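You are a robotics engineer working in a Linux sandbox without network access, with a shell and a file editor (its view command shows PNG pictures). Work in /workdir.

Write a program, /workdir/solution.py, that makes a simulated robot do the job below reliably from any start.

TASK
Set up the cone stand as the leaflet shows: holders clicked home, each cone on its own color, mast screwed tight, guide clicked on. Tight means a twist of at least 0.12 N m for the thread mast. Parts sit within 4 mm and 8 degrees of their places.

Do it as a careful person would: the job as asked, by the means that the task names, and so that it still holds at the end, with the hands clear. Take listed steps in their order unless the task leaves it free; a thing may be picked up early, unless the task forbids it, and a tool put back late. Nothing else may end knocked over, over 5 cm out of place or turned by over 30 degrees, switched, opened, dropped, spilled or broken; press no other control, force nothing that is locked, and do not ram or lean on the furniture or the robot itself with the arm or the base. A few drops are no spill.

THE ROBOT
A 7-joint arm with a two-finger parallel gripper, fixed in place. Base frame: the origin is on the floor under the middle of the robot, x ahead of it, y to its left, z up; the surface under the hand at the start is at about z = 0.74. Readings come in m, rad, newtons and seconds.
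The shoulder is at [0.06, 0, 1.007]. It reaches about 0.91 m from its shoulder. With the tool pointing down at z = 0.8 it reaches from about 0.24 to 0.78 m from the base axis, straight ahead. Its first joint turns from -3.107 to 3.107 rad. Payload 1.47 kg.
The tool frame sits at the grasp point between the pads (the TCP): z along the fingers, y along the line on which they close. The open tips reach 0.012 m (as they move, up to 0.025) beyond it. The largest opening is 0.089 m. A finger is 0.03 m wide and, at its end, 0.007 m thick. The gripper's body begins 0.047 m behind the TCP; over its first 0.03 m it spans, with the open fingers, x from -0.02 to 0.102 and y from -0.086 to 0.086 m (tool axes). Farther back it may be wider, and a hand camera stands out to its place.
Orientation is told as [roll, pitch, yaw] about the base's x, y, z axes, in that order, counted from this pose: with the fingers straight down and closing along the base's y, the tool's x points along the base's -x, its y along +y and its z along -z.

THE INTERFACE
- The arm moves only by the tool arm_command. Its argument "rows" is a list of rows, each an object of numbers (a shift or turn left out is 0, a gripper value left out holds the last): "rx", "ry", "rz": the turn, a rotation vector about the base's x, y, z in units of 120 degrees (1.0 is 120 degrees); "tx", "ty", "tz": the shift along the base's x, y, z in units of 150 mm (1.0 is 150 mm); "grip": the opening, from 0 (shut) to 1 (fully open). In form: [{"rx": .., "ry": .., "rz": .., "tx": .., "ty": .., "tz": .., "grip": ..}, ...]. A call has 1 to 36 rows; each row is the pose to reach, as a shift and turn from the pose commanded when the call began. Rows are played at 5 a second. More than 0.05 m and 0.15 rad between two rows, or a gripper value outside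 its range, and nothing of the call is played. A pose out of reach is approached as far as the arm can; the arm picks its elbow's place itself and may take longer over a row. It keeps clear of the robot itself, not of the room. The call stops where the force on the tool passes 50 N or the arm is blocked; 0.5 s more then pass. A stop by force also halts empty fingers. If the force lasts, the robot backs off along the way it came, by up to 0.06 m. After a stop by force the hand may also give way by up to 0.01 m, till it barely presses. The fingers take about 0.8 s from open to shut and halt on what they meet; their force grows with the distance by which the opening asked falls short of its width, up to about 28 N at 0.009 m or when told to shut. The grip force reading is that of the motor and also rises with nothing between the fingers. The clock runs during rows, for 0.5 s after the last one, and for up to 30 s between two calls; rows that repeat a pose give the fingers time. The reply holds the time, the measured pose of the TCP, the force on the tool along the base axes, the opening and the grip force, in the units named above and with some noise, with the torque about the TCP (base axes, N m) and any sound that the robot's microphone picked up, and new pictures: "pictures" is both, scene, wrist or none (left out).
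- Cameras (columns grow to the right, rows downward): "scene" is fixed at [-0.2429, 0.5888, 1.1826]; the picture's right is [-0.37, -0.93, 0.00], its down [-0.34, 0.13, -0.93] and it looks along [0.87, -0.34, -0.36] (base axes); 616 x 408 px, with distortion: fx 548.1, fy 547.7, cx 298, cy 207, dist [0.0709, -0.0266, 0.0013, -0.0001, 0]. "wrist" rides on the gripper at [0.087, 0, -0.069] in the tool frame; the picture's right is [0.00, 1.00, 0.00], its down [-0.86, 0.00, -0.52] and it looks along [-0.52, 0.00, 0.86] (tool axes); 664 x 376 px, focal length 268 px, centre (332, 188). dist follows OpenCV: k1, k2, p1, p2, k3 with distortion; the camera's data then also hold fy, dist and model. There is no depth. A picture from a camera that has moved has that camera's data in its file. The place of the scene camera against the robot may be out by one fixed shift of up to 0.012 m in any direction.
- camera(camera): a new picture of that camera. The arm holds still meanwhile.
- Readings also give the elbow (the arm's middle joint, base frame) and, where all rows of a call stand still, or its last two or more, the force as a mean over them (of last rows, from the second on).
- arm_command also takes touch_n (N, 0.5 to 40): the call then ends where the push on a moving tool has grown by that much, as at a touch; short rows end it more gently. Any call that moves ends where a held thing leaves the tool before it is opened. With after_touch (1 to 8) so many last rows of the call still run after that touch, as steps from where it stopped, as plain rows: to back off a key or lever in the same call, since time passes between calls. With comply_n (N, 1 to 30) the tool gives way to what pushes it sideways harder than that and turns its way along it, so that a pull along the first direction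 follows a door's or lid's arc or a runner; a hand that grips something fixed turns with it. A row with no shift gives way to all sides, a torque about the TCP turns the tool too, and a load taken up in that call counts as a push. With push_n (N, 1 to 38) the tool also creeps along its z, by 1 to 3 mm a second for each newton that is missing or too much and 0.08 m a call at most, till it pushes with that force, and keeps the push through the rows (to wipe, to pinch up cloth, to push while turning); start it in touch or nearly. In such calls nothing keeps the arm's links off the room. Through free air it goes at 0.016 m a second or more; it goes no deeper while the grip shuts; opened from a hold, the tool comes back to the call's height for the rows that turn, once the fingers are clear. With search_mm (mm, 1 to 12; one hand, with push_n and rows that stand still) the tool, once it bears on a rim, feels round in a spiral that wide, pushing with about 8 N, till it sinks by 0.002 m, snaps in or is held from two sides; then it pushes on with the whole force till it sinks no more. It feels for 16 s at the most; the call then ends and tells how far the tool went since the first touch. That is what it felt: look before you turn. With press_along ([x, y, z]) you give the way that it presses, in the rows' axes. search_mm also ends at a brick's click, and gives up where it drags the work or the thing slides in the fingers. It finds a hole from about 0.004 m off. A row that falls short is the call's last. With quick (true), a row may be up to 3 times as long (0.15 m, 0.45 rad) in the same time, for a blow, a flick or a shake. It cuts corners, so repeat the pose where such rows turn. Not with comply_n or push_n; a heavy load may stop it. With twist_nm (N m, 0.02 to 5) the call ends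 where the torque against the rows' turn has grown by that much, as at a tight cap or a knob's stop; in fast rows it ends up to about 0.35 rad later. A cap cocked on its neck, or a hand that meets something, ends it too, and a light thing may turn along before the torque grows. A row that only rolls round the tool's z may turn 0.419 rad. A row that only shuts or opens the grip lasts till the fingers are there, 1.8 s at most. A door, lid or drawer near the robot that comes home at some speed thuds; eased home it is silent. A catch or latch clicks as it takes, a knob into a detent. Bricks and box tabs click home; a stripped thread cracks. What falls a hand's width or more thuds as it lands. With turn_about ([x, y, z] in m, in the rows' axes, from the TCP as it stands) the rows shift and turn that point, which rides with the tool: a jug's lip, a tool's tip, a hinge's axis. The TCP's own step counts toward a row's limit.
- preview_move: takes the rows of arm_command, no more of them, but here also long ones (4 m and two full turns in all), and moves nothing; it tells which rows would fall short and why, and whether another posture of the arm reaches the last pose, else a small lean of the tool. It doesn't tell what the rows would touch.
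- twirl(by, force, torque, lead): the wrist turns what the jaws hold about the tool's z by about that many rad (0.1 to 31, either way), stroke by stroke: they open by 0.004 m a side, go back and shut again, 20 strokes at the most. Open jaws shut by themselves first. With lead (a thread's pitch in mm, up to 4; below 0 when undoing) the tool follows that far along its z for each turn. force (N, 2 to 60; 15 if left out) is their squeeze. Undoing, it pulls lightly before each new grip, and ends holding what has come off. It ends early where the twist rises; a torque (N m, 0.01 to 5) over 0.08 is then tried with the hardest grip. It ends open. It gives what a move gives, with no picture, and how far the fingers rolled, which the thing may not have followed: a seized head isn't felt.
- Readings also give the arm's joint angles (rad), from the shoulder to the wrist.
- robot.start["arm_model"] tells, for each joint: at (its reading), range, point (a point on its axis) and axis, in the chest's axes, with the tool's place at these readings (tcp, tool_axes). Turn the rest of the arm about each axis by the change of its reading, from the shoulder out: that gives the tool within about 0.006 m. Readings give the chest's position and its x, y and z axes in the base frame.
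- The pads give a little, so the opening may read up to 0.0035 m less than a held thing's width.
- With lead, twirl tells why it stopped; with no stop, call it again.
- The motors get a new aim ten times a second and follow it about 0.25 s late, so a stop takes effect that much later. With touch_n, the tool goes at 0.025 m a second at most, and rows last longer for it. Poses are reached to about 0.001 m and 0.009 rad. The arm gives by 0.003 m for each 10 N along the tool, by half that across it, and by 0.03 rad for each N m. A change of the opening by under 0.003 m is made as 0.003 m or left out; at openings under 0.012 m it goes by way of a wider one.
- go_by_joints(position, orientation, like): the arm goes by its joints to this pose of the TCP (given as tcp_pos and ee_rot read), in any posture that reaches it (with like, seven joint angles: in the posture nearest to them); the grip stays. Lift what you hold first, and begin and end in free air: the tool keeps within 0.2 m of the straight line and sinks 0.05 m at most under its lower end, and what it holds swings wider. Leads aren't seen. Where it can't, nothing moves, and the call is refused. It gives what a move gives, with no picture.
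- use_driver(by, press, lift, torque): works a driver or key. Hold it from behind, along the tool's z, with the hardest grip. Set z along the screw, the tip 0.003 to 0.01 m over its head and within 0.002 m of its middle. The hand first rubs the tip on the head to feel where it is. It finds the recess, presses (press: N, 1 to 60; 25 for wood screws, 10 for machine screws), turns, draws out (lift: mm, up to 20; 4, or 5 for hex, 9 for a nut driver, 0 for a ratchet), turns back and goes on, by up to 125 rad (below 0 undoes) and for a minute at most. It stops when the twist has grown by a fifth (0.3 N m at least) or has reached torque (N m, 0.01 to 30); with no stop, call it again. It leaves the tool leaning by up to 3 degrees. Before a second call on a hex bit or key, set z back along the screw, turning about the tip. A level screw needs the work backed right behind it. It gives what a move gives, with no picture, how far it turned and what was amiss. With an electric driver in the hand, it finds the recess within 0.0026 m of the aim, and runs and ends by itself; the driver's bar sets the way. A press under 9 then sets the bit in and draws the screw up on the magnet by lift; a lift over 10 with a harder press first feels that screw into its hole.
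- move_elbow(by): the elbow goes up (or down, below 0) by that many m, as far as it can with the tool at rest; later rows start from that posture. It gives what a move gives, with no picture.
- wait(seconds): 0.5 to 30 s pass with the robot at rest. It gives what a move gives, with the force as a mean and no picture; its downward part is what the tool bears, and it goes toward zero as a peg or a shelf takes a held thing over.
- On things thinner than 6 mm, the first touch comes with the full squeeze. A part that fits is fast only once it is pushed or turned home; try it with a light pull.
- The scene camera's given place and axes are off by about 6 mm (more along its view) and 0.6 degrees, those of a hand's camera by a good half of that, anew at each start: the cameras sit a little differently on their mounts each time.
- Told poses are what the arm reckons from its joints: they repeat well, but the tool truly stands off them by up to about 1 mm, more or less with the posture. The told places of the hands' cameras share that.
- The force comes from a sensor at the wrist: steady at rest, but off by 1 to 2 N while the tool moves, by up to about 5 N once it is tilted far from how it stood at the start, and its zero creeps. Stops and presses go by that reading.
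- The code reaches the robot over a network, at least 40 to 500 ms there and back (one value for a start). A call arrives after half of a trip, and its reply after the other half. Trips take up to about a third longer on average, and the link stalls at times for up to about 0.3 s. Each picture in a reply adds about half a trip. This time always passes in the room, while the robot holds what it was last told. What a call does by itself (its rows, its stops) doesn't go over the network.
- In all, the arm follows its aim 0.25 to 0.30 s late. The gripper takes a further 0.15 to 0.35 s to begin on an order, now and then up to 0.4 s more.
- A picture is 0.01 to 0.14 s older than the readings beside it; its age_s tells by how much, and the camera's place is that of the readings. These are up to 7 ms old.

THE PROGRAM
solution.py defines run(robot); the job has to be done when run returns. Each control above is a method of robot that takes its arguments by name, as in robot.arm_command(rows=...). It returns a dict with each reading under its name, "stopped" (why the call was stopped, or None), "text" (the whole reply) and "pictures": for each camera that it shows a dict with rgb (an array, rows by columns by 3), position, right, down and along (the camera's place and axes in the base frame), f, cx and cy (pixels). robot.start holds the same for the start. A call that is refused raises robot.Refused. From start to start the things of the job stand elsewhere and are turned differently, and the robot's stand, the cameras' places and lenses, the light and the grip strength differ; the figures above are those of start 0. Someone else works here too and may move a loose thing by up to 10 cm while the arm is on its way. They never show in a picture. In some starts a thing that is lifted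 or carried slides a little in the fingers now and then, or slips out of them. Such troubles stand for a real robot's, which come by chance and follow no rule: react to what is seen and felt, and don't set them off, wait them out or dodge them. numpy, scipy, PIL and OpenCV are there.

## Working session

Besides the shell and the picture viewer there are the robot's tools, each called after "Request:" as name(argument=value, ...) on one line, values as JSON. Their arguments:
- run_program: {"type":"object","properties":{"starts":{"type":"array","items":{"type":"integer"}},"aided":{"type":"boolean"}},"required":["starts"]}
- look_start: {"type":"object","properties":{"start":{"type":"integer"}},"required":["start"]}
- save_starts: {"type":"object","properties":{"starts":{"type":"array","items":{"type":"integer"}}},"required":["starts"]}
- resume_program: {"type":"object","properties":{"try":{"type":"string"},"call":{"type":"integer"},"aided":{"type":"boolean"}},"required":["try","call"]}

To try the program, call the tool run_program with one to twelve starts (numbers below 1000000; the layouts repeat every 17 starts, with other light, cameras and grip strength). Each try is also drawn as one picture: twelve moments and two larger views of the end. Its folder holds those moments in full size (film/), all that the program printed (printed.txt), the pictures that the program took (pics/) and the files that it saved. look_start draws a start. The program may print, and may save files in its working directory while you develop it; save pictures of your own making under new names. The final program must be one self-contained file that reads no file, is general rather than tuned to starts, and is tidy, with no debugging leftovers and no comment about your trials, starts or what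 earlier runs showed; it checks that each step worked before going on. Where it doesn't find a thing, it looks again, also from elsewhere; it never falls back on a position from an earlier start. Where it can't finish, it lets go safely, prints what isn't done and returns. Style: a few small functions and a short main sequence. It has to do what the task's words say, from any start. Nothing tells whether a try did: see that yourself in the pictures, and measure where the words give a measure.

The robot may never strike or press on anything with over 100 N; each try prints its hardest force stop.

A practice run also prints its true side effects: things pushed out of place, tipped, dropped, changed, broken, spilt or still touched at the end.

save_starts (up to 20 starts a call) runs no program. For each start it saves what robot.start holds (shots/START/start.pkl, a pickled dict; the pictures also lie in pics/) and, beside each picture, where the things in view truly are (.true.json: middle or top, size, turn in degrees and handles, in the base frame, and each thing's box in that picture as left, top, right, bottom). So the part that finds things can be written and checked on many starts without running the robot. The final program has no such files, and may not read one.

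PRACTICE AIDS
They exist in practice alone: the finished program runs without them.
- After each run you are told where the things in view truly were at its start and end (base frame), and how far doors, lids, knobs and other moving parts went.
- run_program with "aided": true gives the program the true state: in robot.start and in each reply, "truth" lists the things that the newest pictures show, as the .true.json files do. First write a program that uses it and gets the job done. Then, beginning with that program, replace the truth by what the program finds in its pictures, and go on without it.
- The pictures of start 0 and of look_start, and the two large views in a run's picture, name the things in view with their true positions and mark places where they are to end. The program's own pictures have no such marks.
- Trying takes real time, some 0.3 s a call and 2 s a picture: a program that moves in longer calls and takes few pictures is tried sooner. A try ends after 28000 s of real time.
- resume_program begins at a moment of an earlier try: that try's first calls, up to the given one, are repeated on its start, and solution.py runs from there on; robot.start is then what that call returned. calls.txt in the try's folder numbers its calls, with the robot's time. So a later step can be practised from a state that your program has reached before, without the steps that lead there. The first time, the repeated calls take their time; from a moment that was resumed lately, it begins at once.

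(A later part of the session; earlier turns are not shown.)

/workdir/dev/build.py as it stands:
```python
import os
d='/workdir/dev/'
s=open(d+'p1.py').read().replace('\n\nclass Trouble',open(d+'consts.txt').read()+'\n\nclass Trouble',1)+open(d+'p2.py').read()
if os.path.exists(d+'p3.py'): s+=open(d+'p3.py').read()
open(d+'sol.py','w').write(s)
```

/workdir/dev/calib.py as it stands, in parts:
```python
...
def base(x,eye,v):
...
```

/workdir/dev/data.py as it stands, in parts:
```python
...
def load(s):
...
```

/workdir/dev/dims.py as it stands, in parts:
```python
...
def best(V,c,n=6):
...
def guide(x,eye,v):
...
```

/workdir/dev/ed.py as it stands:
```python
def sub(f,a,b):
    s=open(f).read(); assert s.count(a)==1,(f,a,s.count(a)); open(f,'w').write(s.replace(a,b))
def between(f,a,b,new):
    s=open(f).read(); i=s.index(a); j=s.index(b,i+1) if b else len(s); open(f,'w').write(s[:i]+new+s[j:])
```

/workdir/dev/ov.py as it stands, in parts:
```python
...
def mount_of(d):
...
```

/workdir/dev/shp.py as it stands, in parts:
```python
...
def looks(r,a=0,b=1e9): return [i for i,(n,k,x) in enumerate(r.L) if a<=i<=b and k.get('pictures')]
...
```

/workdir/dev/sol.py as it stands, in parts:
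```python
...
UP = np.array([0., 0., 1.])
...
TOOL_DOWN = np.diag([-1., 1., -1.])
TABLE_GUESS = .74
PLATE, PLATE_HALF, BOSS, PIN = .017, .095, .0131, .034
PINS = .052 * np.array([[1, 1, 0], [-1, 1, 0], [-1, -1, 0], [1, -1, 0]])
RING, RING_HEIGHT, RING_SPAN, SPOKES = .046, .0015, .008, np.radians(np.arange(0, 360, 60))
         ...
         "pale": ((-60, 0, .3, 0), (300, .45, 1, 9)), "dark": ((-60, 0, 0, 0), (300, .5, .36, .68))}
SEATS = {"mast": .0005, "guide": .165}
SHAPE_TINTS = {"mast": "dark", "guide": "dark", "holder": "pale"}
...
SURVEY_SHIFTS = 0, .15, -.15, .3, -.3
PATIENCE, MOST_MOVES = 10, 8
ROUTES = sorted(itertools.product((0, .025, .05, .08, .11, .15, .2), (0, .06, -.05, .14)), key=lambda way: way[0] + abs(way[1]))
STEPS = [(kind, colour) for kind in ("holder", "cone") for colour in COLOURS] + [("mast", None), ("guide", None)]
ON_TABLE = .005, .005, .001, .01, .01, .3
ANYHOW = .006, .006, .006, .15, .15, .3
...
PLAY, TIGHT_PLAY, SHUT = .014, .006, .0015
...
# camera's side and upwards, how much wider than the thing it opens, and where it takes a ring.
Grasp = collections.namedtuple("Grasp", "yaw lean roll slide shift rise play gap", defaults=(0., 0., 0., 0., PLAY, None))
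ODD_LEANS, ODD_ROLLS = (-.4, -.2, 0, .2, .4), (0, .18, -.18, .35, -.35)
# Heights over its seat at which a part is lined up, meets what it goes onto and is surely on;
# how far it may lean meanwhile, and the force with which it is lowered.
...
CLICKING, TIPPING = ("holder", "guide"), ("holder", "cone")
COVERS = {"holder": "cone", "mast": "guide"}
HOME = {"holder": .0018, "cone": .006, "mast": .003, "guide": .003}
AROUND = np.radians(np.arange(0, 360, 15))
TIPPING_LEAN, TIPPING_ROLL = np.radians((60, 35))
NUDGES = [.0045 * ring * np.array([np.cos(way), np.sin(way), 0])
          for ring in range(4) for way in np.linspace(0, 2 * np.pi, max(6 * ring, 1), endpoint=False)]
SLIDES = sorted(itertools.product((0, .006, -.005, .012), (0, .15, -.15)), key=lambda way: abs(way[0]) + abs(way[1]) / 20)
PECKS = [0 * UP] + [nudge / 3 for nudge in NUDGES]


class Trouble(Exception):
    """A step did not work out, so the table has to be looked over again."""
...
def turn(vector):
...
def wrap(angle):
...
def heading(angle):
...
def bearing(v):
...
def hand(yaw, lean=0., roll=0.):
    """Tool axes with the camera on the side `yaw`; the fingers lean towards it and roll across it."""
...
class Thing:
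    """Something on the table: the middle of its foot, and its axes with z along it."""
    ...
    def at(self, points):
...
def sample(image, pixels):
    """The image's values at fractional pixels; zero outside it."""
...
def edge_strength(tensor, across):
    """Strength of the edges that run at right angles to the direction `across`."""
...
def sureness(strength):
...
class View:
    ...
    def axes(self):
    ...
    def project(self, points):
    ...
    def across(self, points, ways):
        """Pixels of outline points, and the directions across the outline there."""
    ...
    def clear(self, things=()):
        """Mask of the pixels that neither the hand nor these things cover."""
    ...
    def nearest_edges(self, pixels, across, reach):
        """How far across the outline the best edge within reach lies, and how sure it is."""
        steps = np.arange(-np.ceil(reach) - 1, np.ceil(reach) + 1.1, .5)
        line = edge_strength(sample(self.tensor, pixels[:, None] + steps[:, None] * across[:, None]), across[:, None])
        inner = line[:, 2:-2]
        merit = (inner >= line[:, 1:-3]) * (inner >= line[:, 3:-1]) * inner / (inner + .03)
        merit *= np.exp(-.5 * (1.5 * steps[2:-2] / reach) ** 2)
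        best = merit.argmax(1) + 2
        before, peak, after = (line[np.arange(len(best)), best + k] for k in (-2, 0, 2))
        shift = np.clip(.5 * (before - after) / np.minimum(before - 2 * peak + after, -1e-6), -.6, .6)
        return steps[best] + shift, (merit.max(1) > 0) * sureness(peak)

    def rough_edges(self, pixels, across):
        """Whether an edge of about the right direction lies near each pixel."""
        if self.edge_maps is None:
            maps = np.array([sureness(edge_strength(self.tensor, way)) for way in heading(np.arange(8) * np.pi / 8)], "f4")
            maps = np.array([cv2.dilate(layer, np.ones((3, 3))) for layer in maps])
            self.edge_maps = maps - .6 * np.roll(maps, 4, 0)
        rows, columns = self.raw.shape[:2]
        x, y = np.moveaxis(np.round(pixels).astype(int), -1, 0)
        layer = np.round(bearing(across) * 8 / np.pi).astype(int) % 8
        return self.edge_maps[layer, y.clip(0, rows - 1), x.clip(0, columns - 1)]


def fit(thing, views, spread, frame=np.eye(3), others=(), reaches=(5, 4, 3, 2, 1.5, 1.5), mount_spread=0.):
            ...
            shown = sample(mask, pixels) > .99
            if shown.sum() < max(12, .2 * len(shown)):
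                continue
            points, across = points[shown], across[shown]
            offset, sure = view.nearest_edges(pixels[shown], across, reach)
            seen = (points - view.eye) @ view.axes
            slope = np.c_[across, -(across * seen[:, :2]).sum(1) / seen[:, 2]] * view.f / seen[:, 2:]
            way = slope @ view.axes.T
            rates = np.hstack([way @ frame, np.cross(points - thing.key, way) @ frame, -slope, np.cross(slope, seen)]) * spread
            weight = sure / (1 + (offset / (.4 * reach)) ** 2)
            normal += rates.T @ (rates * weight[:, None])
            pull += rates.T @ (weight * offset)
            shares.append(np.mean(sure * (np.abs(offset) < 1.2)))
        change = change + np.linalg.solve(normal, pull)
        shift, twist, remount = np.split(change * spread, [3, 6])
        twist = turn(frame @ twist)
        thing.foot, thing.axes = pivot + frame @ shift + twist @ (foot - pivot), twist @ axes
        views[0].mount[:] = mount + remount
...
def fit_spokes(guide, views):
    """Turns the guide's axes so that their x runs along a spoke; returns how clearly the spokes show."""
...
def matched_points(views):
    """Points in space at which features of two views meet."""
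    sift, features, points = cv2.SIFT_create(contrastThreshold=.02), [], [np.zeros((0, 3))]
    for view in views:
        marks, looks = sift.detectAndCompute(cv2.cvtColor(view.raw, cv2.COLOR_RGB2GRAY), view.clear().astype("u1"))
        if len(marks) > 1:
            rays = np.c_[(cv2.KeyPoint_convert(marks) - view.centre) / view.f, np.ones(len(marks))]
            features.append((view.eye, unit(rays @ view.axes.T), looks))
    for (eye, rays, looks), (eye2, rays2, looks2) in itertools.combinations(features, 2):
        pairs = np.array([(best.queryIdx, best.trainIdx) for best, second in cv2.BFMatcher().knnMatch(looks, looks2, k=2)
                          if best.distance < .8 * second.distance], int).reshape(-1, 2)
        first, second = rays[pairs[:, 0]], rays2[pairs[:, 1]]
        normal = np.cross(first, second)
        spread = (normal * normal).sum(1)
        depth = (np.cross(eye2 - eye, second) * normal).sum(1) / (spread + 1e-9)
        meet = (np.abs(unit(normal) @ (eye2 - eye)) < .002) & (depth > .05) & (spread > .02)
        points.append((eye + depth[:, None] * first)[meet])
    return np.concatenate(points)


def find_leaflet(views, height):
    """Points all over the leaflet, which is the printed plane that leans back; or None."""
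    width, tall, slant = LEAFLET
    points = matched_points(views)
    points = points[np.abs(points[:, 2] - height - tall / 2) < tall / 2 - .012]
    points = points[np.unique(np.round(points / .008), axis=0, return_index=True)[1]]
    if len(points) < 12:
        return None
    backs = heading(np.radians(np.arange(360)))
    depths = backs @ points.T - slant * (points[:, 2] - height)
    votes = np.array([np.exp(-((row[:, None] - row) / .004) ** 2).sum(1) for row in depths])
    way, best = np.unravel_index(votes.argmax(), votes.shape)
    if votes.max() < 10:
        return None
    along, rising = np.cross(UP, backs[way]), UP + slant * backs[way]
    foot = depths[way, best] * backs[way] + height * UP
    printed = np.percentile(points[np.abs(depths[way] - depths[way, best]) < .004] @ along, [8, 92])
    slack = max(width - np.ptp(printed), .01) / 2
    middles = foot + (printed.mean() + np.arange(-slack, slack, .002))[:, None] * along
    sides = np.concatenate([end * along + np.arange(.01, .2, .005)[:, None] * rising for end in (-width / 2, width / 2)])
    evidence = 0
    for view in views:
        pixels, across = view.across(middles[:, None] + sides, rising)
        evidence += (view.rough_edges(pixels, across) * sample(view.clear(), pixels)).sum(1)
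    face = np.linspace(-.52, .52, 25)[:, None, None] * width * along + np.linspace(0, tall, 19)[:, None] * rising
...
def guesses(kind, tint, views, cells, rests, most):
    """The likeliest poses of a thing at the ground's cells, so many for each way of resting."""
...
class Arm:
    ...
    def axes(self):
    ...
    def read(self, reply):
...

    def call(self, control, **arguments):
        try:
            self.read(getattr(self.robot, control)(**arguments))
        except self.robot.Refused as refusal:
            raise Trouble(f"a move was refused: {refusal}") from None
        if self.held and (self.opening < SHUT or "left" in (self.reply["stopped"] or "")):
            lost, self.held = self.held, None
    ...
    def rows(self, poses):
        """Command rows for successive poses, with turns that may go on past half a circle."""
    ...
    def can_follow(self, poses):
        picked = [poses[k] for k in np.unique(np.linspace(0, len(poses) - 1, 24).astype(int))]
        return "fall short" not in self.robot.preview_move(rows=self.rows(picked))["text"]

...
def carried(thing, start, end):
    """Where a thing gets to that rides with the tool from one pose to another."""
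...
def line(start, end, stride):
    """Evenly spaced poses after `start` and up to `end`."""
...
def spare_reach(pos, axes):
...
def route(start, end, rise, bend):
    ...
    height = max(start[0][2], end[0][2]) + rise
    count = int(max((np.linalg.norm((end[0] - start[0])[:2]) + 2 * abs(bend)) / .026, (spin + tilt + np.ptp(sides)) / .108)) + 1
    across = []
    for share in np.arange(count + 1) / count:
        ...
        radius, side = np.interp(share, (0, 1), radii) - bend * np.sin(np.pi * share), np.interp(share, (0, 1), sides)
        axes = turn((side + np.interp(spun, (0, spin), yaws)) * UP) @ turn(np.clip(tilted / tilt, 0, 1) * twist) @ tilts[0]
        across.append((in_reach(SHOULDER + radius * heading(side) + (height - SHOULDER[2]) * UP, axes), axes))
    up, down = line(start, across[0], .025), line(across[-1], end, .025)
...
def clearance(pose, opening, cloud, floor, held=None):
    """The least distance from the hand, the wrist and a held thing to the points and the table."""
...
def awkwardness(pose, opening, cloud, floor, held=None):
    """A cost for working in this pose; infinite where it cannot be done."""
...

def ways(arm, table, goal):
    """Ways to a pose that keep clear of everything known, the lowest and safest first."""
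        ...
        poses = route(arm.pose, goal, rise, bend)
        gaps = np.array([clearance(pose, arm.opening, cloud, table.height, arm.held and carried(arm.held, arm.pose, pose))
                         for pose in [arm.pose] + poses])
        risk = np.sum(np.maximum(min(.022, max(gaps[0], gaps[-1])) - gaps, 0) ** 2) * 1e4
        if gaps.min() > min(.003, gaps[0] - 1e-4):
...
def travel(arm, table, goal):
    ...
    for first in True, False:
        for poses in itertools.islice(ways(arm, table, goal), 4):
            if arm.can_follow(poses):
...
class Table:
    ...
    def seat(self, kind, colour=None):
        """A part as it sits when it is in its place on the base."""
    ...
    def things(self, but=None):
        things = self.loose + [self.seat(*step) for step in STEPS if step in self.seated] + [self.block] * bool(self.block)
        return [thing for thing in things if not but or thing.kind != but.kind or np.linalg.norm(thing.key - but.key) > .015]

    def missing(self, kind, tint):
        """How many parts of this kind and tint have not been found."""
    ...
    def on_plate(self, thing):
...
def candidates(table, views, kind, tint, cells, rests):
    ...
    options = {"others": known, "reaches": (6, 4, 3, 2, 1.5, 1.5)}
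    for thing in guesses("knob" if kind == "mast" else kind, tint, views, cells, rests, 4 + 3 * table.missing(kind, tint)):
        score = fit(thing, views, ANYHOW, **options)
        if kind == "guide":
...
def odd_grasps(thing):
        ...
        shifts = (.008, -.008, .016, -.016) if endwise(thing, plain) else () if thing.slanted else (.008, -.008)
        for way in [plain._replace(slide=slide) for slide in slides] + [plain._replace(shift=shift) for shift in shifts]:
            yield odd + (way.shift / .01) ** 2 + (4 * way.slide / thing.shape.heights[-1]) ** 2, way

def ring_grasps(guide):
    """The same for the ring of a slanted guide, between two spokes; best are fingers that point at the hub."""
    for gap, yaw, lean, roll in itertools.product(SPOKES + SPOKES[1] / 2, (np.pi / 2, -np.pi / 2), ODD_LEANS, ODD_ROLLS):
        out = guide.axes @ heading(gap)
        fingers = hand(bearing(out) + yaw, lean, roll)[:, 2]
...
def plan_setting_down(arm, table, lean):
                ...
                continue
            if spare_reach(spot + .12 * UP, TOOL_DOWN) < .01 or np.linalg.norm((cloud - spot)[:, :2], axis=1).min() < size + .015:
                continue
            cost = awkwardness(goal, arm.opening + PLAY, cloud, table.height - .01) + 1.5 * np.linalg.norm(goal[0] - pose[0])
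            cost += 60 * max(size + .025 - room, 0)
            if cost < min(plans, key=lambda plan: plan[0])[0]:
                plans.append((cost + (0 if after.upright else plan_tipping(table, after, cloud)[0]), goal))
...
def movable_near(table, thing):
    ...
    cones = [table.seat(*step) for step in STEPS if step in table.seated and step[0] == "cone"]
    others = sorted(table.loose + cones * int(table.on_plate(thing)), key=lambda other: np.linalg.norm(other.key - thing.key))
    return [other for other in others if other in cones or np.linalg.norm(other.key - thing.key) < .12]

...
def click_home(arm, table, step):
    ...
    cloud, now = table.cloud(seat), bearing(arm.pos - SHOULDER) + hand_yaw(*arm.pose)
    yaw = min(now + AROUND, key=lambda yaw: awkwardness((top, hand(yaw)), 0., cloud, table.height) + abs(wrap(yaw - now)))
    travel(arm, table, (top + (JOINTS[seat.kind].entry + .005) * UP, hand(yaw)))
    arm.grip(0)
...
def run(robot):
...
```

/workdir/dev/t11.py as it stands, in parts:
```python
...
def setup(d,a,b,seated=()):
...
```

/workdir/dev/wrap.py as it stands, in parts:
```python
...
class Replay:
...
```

```bash
cd /workdir/dev; cat t11.py; python3 - <<'E'
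import json
for s in range(300,312):
    d=json.load(open(f'/workdir/shots/{s}/pics/000_scene.true.json'))
    items=d if isinstance(d,list) else d.get('things',d)
    if s==300: print(json.dumps(items)[:1500])
E
```

```text
from t7 import *
import sol
def setup(d,a,b,seated=()):
    r=Replay(d); m=mount_of(d); V=[view(r,i,m) for i in looks(r,a,b)][-10:]
    txt=open(d+'/dbg.txt').read(); bb=np.array([float(x) for x in re.search(r'fit calibrate base \[([^]]*)\]',txt).group(1).split()])
    T=Table(); T.height=bb[2]-PLATE; V0,_=first(d); T.base,T.colours=find_base(V0,bb[2]); measure_base(T,V0,19); T.leaflet=find_leaflet(V0,T.height)
    T.seated=set(seated); 
    k=np.array([float(x) for x in re.search(r'\n      mast \[([^]]*)\]',txt).group(1).split()]); T.block=Thing('block',np.r_[k[:2],T.height]) if seated else None
    return T,V
def show(found,T):
    keep=[]
    for q,t in sorted(found,key=lambda o:-o[0]):
        if all(np.linalg.norm(t.key-u.key)>.026 for u in [u for _,u in keep]+[x for x in T.things() if x.kind!='block']): keep.append((q,t))
    return ' | '.join('%.2f %s %d'%(q,t.key.round(3),np.degrees(np.arccos(t.axis[2].clip(-1,1)))) for q,t in keep[:3])
if __name__=='__main__':
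  A=sol.adopt
  def ad(T,found):
    if found and found[0][1].kind=='mast': print('    %.0fs'%(time.time()-t0),show(found,T),flush=True)
    A(T,found)
  sol.adopt=ad; sol.PARTS=[('guide','dark'),('mast','dark')]
  jobs=[('030_start106',372,404,1),('030_start106',413,447,1),('030_start111',306,342,1),('030_start111',342,376,1),('030_start111',376,410,1),('030_start110',341,375,1),('030_start110',388,422,1),('030_start110',422,456,1),('030_start110',466,500,1)]
  if len(sys.argv)>1: jobs=[(d.split('/')[-1],0,None,0) for d in sorted(glob.glob('/workdir/runs/029*'))+sorted(glob.glob('/workdir/runs/030*'))]
  for d,a,b,s in jobs:
    d='/workdir/runs/'+d; T,V=setup(d,a,b or 50,STEPS[:8] if s else ())
    if not s: V=first(d)[0]
    print(d[-3:],a,end=''); cells=work_area(T); bare=bare_radius(V,cells); t0=time.time(); find_parts(T,V,cells,bare)
[{"name": "cone stand base", "centre": [0.344, 0.343, 0.765], "size": [0.19, 0.19, 0.051], "yaw": -49.0, "tilt": 0, "foot_top_z": [0.74, 0.791], "box": [170, 246, 334, 331]}, {"name": "yellow serger cone", "centre": [0.425, 0.191, 0.787], "size": [0.055, 0.055, 0.094], "yaw": -133.0, "tilt": 0, "foot_top_z": [0.74, 0.834], "box": [277, 273, 319, 354]}, {"name": "green serger cone", "centre": [0.748, 0.3, 0.787], "size": [0.055, 0.055, 0.094], "yaw": 114.0, "tilt": 0, "foot_top_z": [0.74, 0.834], "box": [498, 248, 540, 319]}, {"name": "red serger cone", "centre": [0.172, 0.552, 0.787], "size": [0.055, 0.055, 0.094], "yaw": 99.0, "tilt": 0, "foot_top_z": [0.74, 0.834], "box": [162, 199, 191, 251]}, {"name": "blue serger cone", "centre": [0.521, 0.407, 0.787], "size": [0.055, 0.055, 0.094], "yaw": 142.0, "tilt": 0, "foot_top_z": [0.74, 0.834], "box": [343, 223, 375, 284]}, {"name": "thread mast", "centre": [0.578, 0.161, 0.835], "size": [0.022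, 0.022, 0.179], "yaw": -112.0, "tilt": 0, "foot_top_z": [0.746, 0.925], "box": [413, 218, 435, 332]}, {"name": "thread guide", "centre": [0.589, 0.338, 0.754], "size": [0.097, 0.097, 0.029], "yaw": -136.0, "tilt": 0, "foot_top_z": [0.739, 0.768], "box": [374, 278, 437, 310]}, {"name": "cone holder", "centre": [0.208, 0.265, 0.755], "size": [0.033, 0.033, 0.04], "yaw": -150.0, "tilt": 100, "foot_top_z": [0.735, 0.775], "box": [135, 290, 169, 318]}, {"name": "cone holder", "centre": [0.329, 0.616, 0.755], "size": [0.033, 0.033, 0.04], "yaw":
```

```bash
cd /workdir/dev; cat > t18.py <<'E'
from t11 import *
import json
def spokes2(guide, views, lo=.3, hi=.9):
    turns = np.radians(np.arange(0, 60, 1))
    ways = heading(turns[:, None, None] + SPOKES[:, None]) @ guide.axes.T
    points = guide.at(RING_HEIGHT * UP) + np.linspace(lo, hi, 14)[:, None] * RING * ways
    ev,cnt=0,30
    for view in views:
        px=view.project(points); shown=sample(view.clear(),px)
        ev=ev+(np.clip(1-sample(view.looks[...,3].copy(),px),0,1)*shown).sum((1,2)); cnt=cnt+shown.sum((1,2))
    e=ev/cnt
    wave=np.mean(e*np.exp(6j*turns))
    k=np.convolve(np.r_[e,e,e],np.ones(3),'same')[60:120].argmax()
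    a=bearing(guide.axes[:,0])
    return np.degrees(a+np.angle(wave)/6),np.degrees(a)+k
end={300:1,301:-2,302:-4,303:-2,304:-5,305:0,306:4,307:0,308:3,309:0,310:1,311:7}
w=lambda a,p=60:(a+p/2)%p-p/2
for s,e in end.items():
    d='/workdir/runs/042_start%d'%s; r=Replay(d); m=mount_of(d); L=open(d+'/dbg.txt').read().split('\n'); T,_=setup(d,0,50); out=''
    tr={t['name']:t for t in json.load(open(f'/workdir/shots/{s}/pics/000_scene.true.json'))}
    gy=tr['thread guide']['yaw']; by=tr['cone stand base']['yaw']; n=0
    for l in L:
        if l[:1].isdigit(): n=int(l.split()[0])
        g=re.match(r'    fit (spot_it|measure_held|sits) guide \[([^]]*)\].* q (\S+)',l)
        if g and float(g.group(3))>.5:
            i=looks(r,0,n)[-1]; v=view(r,i,m); t=Thing('guide',np.array([float(x) for x in g.group(2).split()])); 
            a,b=spokes2(t,[v]); q=fit_spokes(t,[v]); ref=gy if g.group(1)=='spot_it' else by+e
            out+=' |%s#%d old %.1f new %.1f %.1f'%(g.group(1)[:4],i,w(np.degrees(bearing(t.axes[:,0]))-ref),w(a-ref),w(b-ref))
    print(s,'end',e,'base err %.1f'%w(np.degrees(bearing(T.base.axes[:,0]))-by,90),out,flush=True)
E
python3 t18.py
```

```text
Traceback (most recent call last):
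  File "/workdir/dev/t18.py", line 20, in <module>
    tr={t['name']:t for t in json.load(open(f'/workdir/shots/{s}/pics/000_scene.true.json'))}
        ~^^^^^^^^
TypeError: string indices must be integers, not 'str'
```

```bash
cd /workdir/dev; sed -i "s|for t in json.load(open(f'/workdir/shots/{s}/pics/000_scene.true.json'))}|for c in ('scene','wrist') for t in json.load(open(f'/workdir/shots/{s}/pics/000_{c}.true.json'))['things']}|" t18.py; python3 t18.py
```

```text
300 end 1 base err 0.5  |spot#327 old -0.5 new -1.0 3.0 |meas#334 old 0.0 new 3.3 -1.0 |meas#336 old -2.1 new 21.2 22.0 |sits#343 old -2.0 new 28.7 19.0 |sits#377 old 0.8 new -28.6 -21.0
301 end -2 base err 0.0  |spot#338 old 0.3 new -1.9 -4.0 |meas#345 old 2.0 new 26.9 15.0 |meas#347 old 1.5 new 28.0 17.0 |sits#353 old 0.4 new 29.3 -29.0 |sits#387 old -2.3 new 15.7 14.0
302 end -4 base err -0.2  |spot#329 old 0.1 new 3.2 1.0 |meas#336 old 2.4 new -5.8 3.0 |meas#338 old 5.1 new -4.6 -12.0 |sits#345 old 3.1 new -26.1 -17.0 |sits#379 old 16.1 new -6.9 -7.0
303 end -2 base err -0.1  |spot#315 old 0.4 new 0.3 0.0 |meas#322 old 3.1 new 12.5 4.0 |meas#324 old 4.4 new -24.7 22.0 |meas#327 old 4.4 new -24.0 23.0 |sits#334 old 1.7 new -26.1 -21.0 |sits#368 old -1.8 new 17.8 14.0
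304 end -5 base err 0.1  |spot#373 old 1.1 new -1.4 -2.0 |meas#380 old 5.6 new 18.1 20.0 |meas#382 old 5.7 new 26.3 20.0 |meas#385 old 3.9 new 29.7 -24.0 |meas#387 old 2.1 new -26.4 -24.0 |meas#389 old 3.0 new -29.1 29.0 |sits#396 old -2.3 new 29.8 -26.0 |sits#430 old -3.3 new 20.0 15.0
305 end 0 base err 0.1  |spot#342 old 1.0 new -0.9 -4.0 |meas#349 old -0.7 new 20.1 23.0 |meas#351 old 0.8 new 29.3 -25.0 |sits#358 old 1.6 new -24.6 -21.0 |sits#392 old -3.5 new 10.5 9.0
306 end 4 base err -0.1  |spot#316 old 1.0 new -2.7 -3.0 |meas#323 old 0.3 new -29.6 -2.0 |meas#325 old 1.3 new -26.9 -24.0 |sits#333 old 1.0 new -26.5 -23.0 |sits#367 old -17.0 new -17.0 -17.0
307 end 0 base err 0.0  |spot#374 old -0.1 new 1.2 4.0 |meas#381 old 1.7 new -24.5 28.0 |meas#383 old 3.5 new -20.1 -8.0 |sits#390 old -1.7 new 28.6 -25.0 |sits#424 old -2.7 new 20.8 21.0
308 end 3 base err 0.1  |spot#458 old -0.6 new 1.1 -3.0 |meas#465 old 0.0 new 3.3 -3.0 |meas#467 old -4.7 new 8.5 12.0 |sits#474 old -3.5 new 21.9 13.0 |sits#508 old -4.6 new 13.6 8.0
309 end 0 base err 0.3  |spot#328 old 0.6 new -1.3 -4.0 |meas#335 old -2.0 new -25.0 -21.0 |meas#337 old 2.3 new -26.5 -30.0 |sits#344 old -0.9 new -24.4 -21.0 |sits#378 old 2.2 new -5.4 -10.0
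310 end 1 base err 0.4  |spot#331 old 0.7 new 2.4 0.0 |meas#338 old -5.9 new -8.2 2.0 |meas#340 old 4.1 new -29.8 -30.0 |meas#342 old 3.0 new 24.9 11.0 |sits#350 old 0.9 new -27.0 -8.0 |sits#384 old 0.0 new -29.8 -20.0
311 end 7 base err 0.0  |spot#323 old 1.9 new 1.5 -3.0 |spot#366 old -1.7 new -1.2 -5.0 |meas#373 old -4.3 new -3.8 -4.0 |meas#375 old 2.0 new -9.8 -6.0 |sits#381 old 2.2 new -21.2 -15.0 |sits#415 old -1.7 new -0.2 -5.0
```

```bash
cd /workdir/dev; for f in p1.py p2.py p3.py consts.txt; do cp $f $f.bak7; done; cat > e7.py <<'E'
from ed import *
sub('p1.py','''            maps = np.array([sureness(edge_strength(self.tensor, way)) for way in heading(np.arange(8) * np.pi / 8)], "f4")
            maps = np.array([cv2.dilate(layer, np.ones((3, 3))) for layer in maps])
''','''            maps = [sureness(edge_strength(self.tensor, way)) for way in heading(np.arange(8) * np.pi / 8)]
            maps = np.array([cv2.dilate(layer.astype("f4"), np.ones((3, 3))) for layer in maps])
''')
sub('p1.py','''            rates = np.hstack([way @ frame, np.cross(points - thing.key, way) @ frame, -slope, np.cross(slope, seen)]) * spread
''','''            lever = np.cross(points - thing.key, way)
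            rates = np.hstack([way @ frame, lever @ frame, -slope, np.cross(slope, seen)]) * spread
''')
sub('p1.py','''        pairs = np.array([(best.queryIdx, best.trainIdx) for best, second in cv2.BFMatcher().knnMatch(looks, looks2, k=2)
                          if best.distance < .8 * second.distance], int).reshape(-1, 2)
''','''        matches = cv2.BFMatcher().knnMatch(looks, looks2, k=2)
        pairs = np.array([(best.queryIdx, best.trainIdx) for best, second in matches
                          if best.distance < .8 * second.distance], int).reshape(-1, 2)
''')
sub('p1.py','''    sides = np.concatenate([end * along + np.arange(.01, .2, .005)[:, None] * rising for end in (-width / 2, width / 2)])
''','''    side = np.arange(.01, .2, .005)[:, None] * rising
    sides = np.concatenate([side - width / 2 * along, side + width / 2 * along])
''')
sub('p2.py','''    count = int(max((np.linalg.norm((end[0] - start[0])[:2]) + 2 * abs(bend)) / .026, (spin + tilt + np.ptp(sides)) / .108)) + 1
''','''    length = np.linalg.norm((end[0] - start[0])[:2]) + 2 * abs(bend)
    count = int(max(length / .026, (spin + tilt + np.ptp(sides)) / .108)) + 1
''')
sub('p2.py','''        axes = turn((side + np.interp(spun, (0, spin), yaws)) * UP) @ turn(np.clip(tilted / tilt, 0, 1) * twist) @ tilts[0]
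''','''        yaw = side + np.interp(spun, (0, spin), yaws)
        axes = turn(yaw * UP) @ turn(np.clip(tilted / tilt, 0, 1) * twist) @ tilts[0]
''')
sub('p2.py','''        gaps = np.array([clearance(pose, arm.opening, cloud, table.height, arm.held and carried(arm.held, arm.pose, pose))
                         for pose in [arm.pose] + poses])
''','''        loads = [(pose, arm.held and carried(arm.held, arm.pose, pose)) for pose in [arm.pose] + poses]
        gaps = np.array([clearance(pose, arm.opening, cloud, table.height, held) for pose, held in loads])
''')
sub('p2.py','''        things = self.loose + [self.seat(*step) for step in STEPS if step in self.seated] + [self.block] * bool(self.block)
        return [thing for thing in things if not but or thing.kind != but.kind or np.linalg.norm(thing.key - but.key) > .015]
''','''        seated = [self.seat(*step) for step in STEPS if step in self.seated]
        return [thing for thing in self.loose + seated + [self.block] * bool(self.block)
                if not but or thing.kind != but.kind or np.linalg.norm(thing.key - but.key) > .015]
''')
sub('p2.py','''    for thing in guesses("knob" if kind == "mast" else kind, tint, views, cells, rests, 4 + 3 * table.missing(kind, tint)):
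''','''    most = 4 + 3 * table.missing(kind, tint)
    for thing in guesses("knob" if kind == "mast" else kind, tint, views, cells, rests, most):
''')
sub('p2.py','''    def call(self, control, **arguments):
        try:
            self.read(getattr(self.robot, control)(**arguments))
        except self.robot.Refused as refusal:
            raise Trouble(f"a move was refused: {refusal}") from None
        if''','''    def ask(self, control, **arguments):
        try:
            return getattr(self.robot, control)(**arguments)
        except self.robot.Refused as refusal:
            raise Trouble(f"a move was refused: {refusal}") from None

    def call(self, control, **arguments):
        """Runs a control and checks that a held thing is still in the hand."""
        self.read(self.ask(control, **arguments))
        if''')
sub('p2.py','self.robot.preview_move(rows=self.rows(picked))','self.ask("preview_move", rows=self.rows(picked))')
sub('p3.py','''        for way in [plain._replace(slide=slide) for slide in slides] + [plain._replace(shift=shift) for shift in shifts]:
''','''        ways = [plain._replace(slide=slide) for slide in slides] + [plain._replace(shift=shift) for shift in shifts]
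        for way in ways:
''')
sub('p3.py','''    for gap, yaw, lean, roll in itertools.product(SPOKES + SPOKES[1] / 2, (np.pi / 2, -np.pi / 2), ODD_LEANS, ODD_ROLLS):
''','''    gaps = SPOKES + SPOKES[1] / 2
    for gap, yaw, lean, roll in itertools.product(gaps, (np.pi / 2, -np.pi / 2), ODD_LEANS, ODD_ROLLS):
''')
sub('p3.py','''            if spare_reach(spot + .12 * UP, TOOL_DOWN) < .01 or np.linalg.norm((cloud - spot)[:, :2], axis=1).min() < size + .015:
                continue
            cost = awkwardness(goal, arm.opening + PLAY, cloud, table.height - .01) + 1.5 * np.linalg.norm(goal[0] - pose[0])
            cost += 60 * max(size + .025 - room, 0)
''','''            crowded = np.linalg.norm((cloud - spot)[:, :2], axis=1).min() < size + .015
            if crowded or spare_reach(spot + .12 * UP, TOOL_DOWN) < .01:
                continue
            cost = awkwardness(goal, arm.opening + PLAY, cloud, table.height - .01)
            cost += 1.5 * np.linalg.norm(goal[0] - pose[0]) + 60 * max(size + .025 - room, 0)
''')
sub('p3.py','''    others = sorted(table.loose + cones * int(table.on_plate(thing)), key=lambda other: np.linalg.norm(other.key - thing.key))
''','''    others = table.loose + (cones if table.on_plate(thing) else [])
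    others.sort(key=lambda other: np.linalg.norm(other.key - thing.key))
''')
sub('p3.py','''    yaw = min(now + AROUND, key=lambda yaw: awkwardness((top, hand(yaw)), 0., cloud, table.height) + abs(wrap(yaw - now)))
''','''    costs = [awkwardness((top, hand(now + spin)), 0., cloud, table.height) + abs(wrap(spin)) for spin in AROUND]
    yaw = now + AROUND[np.argmin(costs)]
''')
sub('consts.txt','''ROUTES = sorted(itertools.product((0, .025, .05, .08, .11, .15, .2), (0, .06, -.05, .14)), key=lambda way: way[0] + abs(way[1]))
''','''# The rise and the bend of each way from one pose to another.
ROUTES = sorted(itertools.product((0, .025, .05, .08, .11, .15, .2), (0, .06, -.05, .14)),
                key=lambda way: way[0] + abs(way[1]))
''')
sub('consts.txt','''Grasp = collections.namedtuple("Grasp", "yaw lean roll slide shift rise play gap", defaults=(0., 0., 0., 0., PLAY, None))
''','''Grasp = collections.namedtuple("Grasp", "yaw lean roll slide shift rise play gap",
                               defaults=(0., 0., 0., 0., PLAY, None))
''')
sub('consts.txt','''SLIDES = sorted(itertools.product((0, .006, -.005, .012), (0, .15, -.15)), key=lambda way: abs(way[0]) + abs(way[1]) / 20)
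''','''SLIDES = sorted(itertools.product((0, .006, -.005, .012), (0, .15, -.15)),
                key=lambda way: abs(way[0]) + abs(way[1]) / 20)
''')
sub('consts.txt','''ON_TABLE = .005''','''# How far a thing may be from where it is expected: three shifts and three turns.
ON_TABLE = .005''')
sub('consts.txt','''NUDGES = [''','''# First guesses round an expected place, on the table and in the fingers, and places to try a part on.
NUDGES = [''')
sub('consts.txt','''COVERS = {''','''# What goes on top of what, and how far over its seat a part still counts as home.
COVERS = {''')
sub('consts.txt','''SEATS = {''','''# Heights over the plate of the parts that sit in the middle of the base.
SEATS = {''')
sub('consts.txt','''PATIENCE, MOST_MOVES''','''# Setbacks in a row before giving up, and moves of loose parts before one of them has to go on.
PATIENCE, MOST_MOVES''')
sub('p1.py','''PLATE, PLATE_HALF''','''# Sizes of the parts, and the leaflet's width, height and slant.
PLATE, PLATE_HALF''')
E
python3 e7.py; python3 build.py; awk 'length>120{print FILENAME": "FNR": "length}' sol.py; python3 - <<'E'
import ast,re,collections
s=open('/workdir/dev/sol.py').read(); t=ast.parse(s)
loads=collections.Counter(n.id for n in ast.walk(t) if isinstance(n,ast.Name) and isinstance(n.ctx,ast.Load))
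attrs=collections.Counter(n.attr for n in ast.walk(t) if isinstance(n,ast.Attribute) and isinstance(n.ctx,ast.Load))
for n in ast.walk(t):
    if isinstance(n,(ast.FunctionDef,ast.ClassDef)) and not loads[n.name] and not attrs[n.name]: print('unused def',n.name)
    if isinstance(n,ast.Name) and isinstance(n.ctx,ast.Store) and not loads[n.id]: print('unused',n.id,n.lineno)
    if isinstance(n,ast.Attribute) and isinstance(n.ctx,ast.Store) and not attrs[n.attr]: print('unused attr',n.attr)
    if isinstance(n,ast.FunctionDef):
        l={x.id for x in ast.walk(n) if isinstance(x,ast.Name) and isinstance(x.ctx,ast.Load)}
        for a in n.args.args:
            if a.arg not in l: print('unused arg',n.name,a.arg)
        for x in ast.walk(n):
            if isinstance(x,ast.Name) and isinstance(x.ctx,ast.Store) and x.id not in l and x.id!='_': print('unused local',n.name,x.id)
        if n.end_lineno-n.lineno>26: print('long',n.name,n.end_lineno-n.lineno)
E
sed -n 1,85p sol.py
```

```text
long fit 35
unused def run
unused def __init__
unused def __init__
unused def __str__
unused def __init__
unused def __init__
unused def __init__
unused _ 691
unused _ 1257
unused _ 1339
unused _ 871
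unused _ 774
unused _ 547
unused _ 144
"""Sets up the cone stand: holders clicked home, cones on their colours, mast tight, guide on."""
import collections
import contextlib
import itertools

import cv2
import numpy as np
from scipy.spatial import Delaunay
from scipy.spatial.transform import Rotation

UP = np.array([0., 0., 1.])
SHOULDER = np.array([.06, 0., 1.007])
TOOL_DOWN = np.diag([-1., 1., -1.])
TABLE_GUESS = .74
# Sizes of the parts, and the leaflet's width, height and slant.
PLATE, PLATE_HALF, BOSS, PIN = .017, .095, .0131, .034
PINS = .052 * np.array([[1, 1, 0], [-1, 1, 0], [-1, -1, 0], [1, -1, 0]])
RING, RING_HEIGHT, RING_SPAN, SPOKES = .046, .0015, .008, np.radians(np.arange(0, 360, 60))
LEAFLET = .42, .27, .577
COLOURS = ("blue", "red", "green", "yellow")
# Lowest and highest hue, saturation, value, and value against the surroundings, of each tint.
TINTS = {"red": ((-14, .5, .1, 0), (14, 1, 1, 9)), "yellow": ((35, .6, .15, 0), (68, 1, 1, 9)),
         "green": ((80, .33, .08, 0), (155, 1, 1, 9)), "blue": ((200, .3, .08, 0), (245, 1, 1, 9)),
         "pale": ((-60, 0, .3, 0), (300, .45, 1, 9)), "dark": ((-60, 0, 0, 0), (300, .5, .36, .68))}
# Heights over the plate of the parts that sit in the middle of the base.
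SEATS = {"mast": .0005, "guide": .165}
SHAPE_TINTS = {"mast": "dark", "guide": "dark", "holder": "pale"}
PARTS = [("cone", colour) for colour in COLOURS] + list(SHAPE_TINTS.items())
LEAST_QUALITY = {"cone": .55, "mast": .52, "guide": .58, "holder": .58}
# How high over the table the lowest point of a leaning part may be.
CLIMB = {"holder": .02, "cone": .06, "mast": .06, "guide": .115}
SAFE_HEIGHT = 1.08
# Distance from the shoulder, angle from the base's direction and lean of the hand for each view.
SURVEY = [(.42, 0, .3), (.36, -.5, .35), (.54, -.55, .4), (.7, -.35, .45), (.66, -.1, .95), (.68, 0, .45),
          (.66, .1, .95), (.7, .35, .45), (.54, .55, .4), (.36, .5, .35)]
SURVEY_SHIFTS = 0, .15, -.15, .3, -.3
# Setbacks in a row before giving up, and moves of loose parts before one of them has to go on.
PATIENCE, MOST_MOVES = 10, 8
# The rise and the bend of each way from one pose to another.
ROUTES = sorted(itertools.product((0, .025, .05, .08, .11, .15, .2), (0, .06, -.05, .14)),
                key=lambda way: way[0] + abs(way[1]))
STEPS = [(kind, colour) for kind in ("holder", "cone") for colour in COLOURS] + [("mast", None), ("guide", None)]
# How far a thing may be from where it is expected: three shifts and three turns.
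ON_TABLE = .005, .005, .001, .01, .01, .3
ANYHOW = .006, .006, .006, .15, .15, .3
IN_HAND = .004, .0007, .004, .015, .08, .015
PRESS_FORCES, ARM_GIVE, MAST_TORQUE = (28, 36, 40), .001, .2
# Height of the pads' middle on the part, the least height of the fingertips over the ground,
# the hand's leans in degrees to choose from, and other places in mm along the part to hold it by.
Grip = collections.namedtuple("Grip", "height floor leans slides")
GRIPS = {"holder": Grip(.016, .003, (0, 12), (8, -8, 16, -14)),
         "cone": Grip(.058, .003, (0, 12, 24), (12, -12, 24, -24, -38, -50)),
         "mast": Grip(.133, .0015, (0, 12, 24, 32, 50, 66), (38, -32, -50, -70, -90, -105)),
         "guide": Grip(.021, .007, (0, 10, 18), (5,))}
PLAY, TIGHT_PLAY, SHUT = .014, .006, .0015
# How the hand stands to a thing: its yaw, lean and roll, its offsets along the thing, to the
# camera's side and upwards, how much wider than the thing it opens, and where it takes a ring.
Grasp = collections.namedtuple("Grasp", "yaw lean roll slide shift rise play gap",
                               defaults=(0., 0., 0., 0., PLAY, None))
ODD_LEANS, ODD_ROLLS = (-.4, -.2, 0, .2, .4), (0, .18, -.18, .35, -.35)
# Heights over its seat at which a part is lined up, meets what it goes onto and is surely on;
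# how far it may lean meanwhile, and the force with which it is lowered.
Joint = collections.namedtuple("Joint", "hover entry caught lean force")
JOINTS = {"holder": Joint(.039, PIN, .029, .015, 10), "cone": Joint(.045, .04, .004, .035, 5),
          "mast": Joint(.031, .0126, .009, .035, 4), "guide": Joint(.02, .0136, .009, .03, 15)}
CLICKING, TIPPING = ("holder", "guide"), ("holder", "cone")
# What goes on top of what, and how far over its seat a part still counts as home.
COVERS = {"holder": "cone", "mast": "guide"}
HOME = {"holder": .0018, "cone": .006, "mast": .003, "guide": .003}
AROUND = np.radians(np.arange(0, 360, 15))
TIPPING_LEAN, TIPPING_ROLL = np.radians((60, 35))
# First guesses round an expected place, on the table and in the fingers, and places to try a part on.
NUDGES = [.0045 * ring * np.array([np.cos(way), np.sin(way), 0])
          for ring in range(4) for way in np.linspace(0, 2 * np.pi, max(6 * ring, 1), endpoint=False)]
SLIDES = sorted(itertools.product((0, .006, -.005, .012), (0, .15, -.15)),
                key=lambda way: abs(way[0]) + abs(way[1]) / 20)
PECKS = [0 * UP] + [nudge / 3 for nudge in NUDGES]


class Trouble(Exception):
    """A step did not work out, so the table has to be looked over again."""


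# ---------------------------------------------------------------- geometry
```

```bash
cd /workdir/dev; cat > e8.py <<'E'
from ed import *
sub('p2.py','def ways(arm, table, goal):','def clear_routes(arm, table, goal):')
sub('p2.py','itertools.islice(ways(arm, table, goal), 4)','itertools.islice(clear_routes(arm, table, goal), 4)')
between('p1.py','        line = edge_strength(','        merit *=','''        on_line = sample(self.tensor, pixels[:, None] + steps[:, None] * across[:, None])
        strength = edge_strength(on_line, across[:, None])
        inner = strength[:, 2:-2]
        merit = (inner >= strength[:, 1:-3]) * (inner >= strength[:, 3:-1]) * inner / (inner + .03)
''')
sub('p1.py','(line[np.arange(len(best)), best + k]','(strength[np.arange(len(best)), best + k]')
E
cat ed.py; python3 e8.py; python3 build.py; grep -n -A16 "def nearest_edges" sol.py
```

```text
def sub(f,a,b):
    s=open(f).read(); assert s.count(a)==1,(f,a,s.count(a)); open(f,'w').write(s.replace(a,b))
def between(f,a,b,new):
    s=open(f).read(); i=s.index(a); j=s.index(b,i+1) if b else len(s); open(f,'w').write(s[:i]+new+s[j:])
326:    def nearest_edges(self, pixels, across, reach):
327-        """How far across the outline the best edge within reach lies, and how sure it is."""
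328-        steps = np.arange(-np.ceil(reach) - 1, np.ceil(reach) + 1.1, .5)
329-        on_line = sample(self.tensor, pixels[:, None] + steps[:, None] * across[:, None])
330-        strength = edge_strength(on_line, across[:, None])
331-        inner = strength[:, 2:-2]
332-        merit = (inner >= strength[:, 1:-3]) * (inner >= strength[:, 3:-1]) * inner / (inner + .03)
333-        merit *= np.exp(-.5 * (1.5 * steps[2:-2] / reach) ** 2)
334-        best = merit.argmax(1) + 2
335-        before, peak, after = (strength[np.arange(len(best)), best + k] for k in (-2, 0, 2))
336-        shift = np.clip(.5 * (before - after) / np.minimum(before - 2 * peak + after, -1e-6), -.6, .6)
337-        return steps[best] + shift, (merit.max(1) > 0) * sureness(peak)
338-
339-    def rough_edges(self, pixels, across):
340-        """Whether an edge of about the right direction lies near each pixel."""
341-        if self.edge_maps is None:
342-            maps = [sureness(edge_strength(self.tensor, way)) for way in heading(np.arange(8) * np.pi / 8)]
```

```bash
cd /workdir/dev; cat > t19.py <<'E'
import os,sys; os.environ['OMP_NUM_THREADS']=os.environ['OPENBLAS_NUM_THREADS']='1'
import sol,wrap,numpy as np
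class R(wrap.Replay):
    worst=0
    def __getattr__(s,name):
        f=wrap.Replay.__getattr__(s,name)
        def g(**k):
            r=f(**k); o=s.L[s.n][1]
            if 'rows' in k:
                if len(k['rows'])!=len(o['rows']): print('len differs',s.n)
                else:
                    e=max([abs(a[x]-b[x]) for a,b in zip(k['rows'],o['rows']) for x in a]+[0])
                    if e>1e-3: print('differs',s.n,e)
                    s.worst=max(s.worst,e)
            return r
        return g
r=R('/workdir/runs/'+sys.argv[1]); sol.run(r); print(sys.argv[1],r.n,len(r.L)-1,r.worst)
E
(timeout 560 python3 t19.py 042_start308 | tail -8) & (timeout 560 python3 t19.py 042_start301 | tail -8); wait
```

```text
The cone stand is set up.
042_start301 387 387 0
Looking again: the holder is no longer in the hand.
Looking again: the mast is no longer in the hand.
Looking again: the fingers did not close on the mast.
The cone stand is set up.
042_start308 508 508 0
```

```bash
cd /workdir/dev; cp sol.py sol_v2.py; cp sol.py /workdir/solution.py; grep -n "open(\|import " /workdir/solution.py
```

```text
2:import collections
3:import contextlib
4:import itertools
6:import cv2
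7:import numpy as np
8:from scipy.spatial import Delaunay
9:from scipy.spatial.transform import Rotation
```

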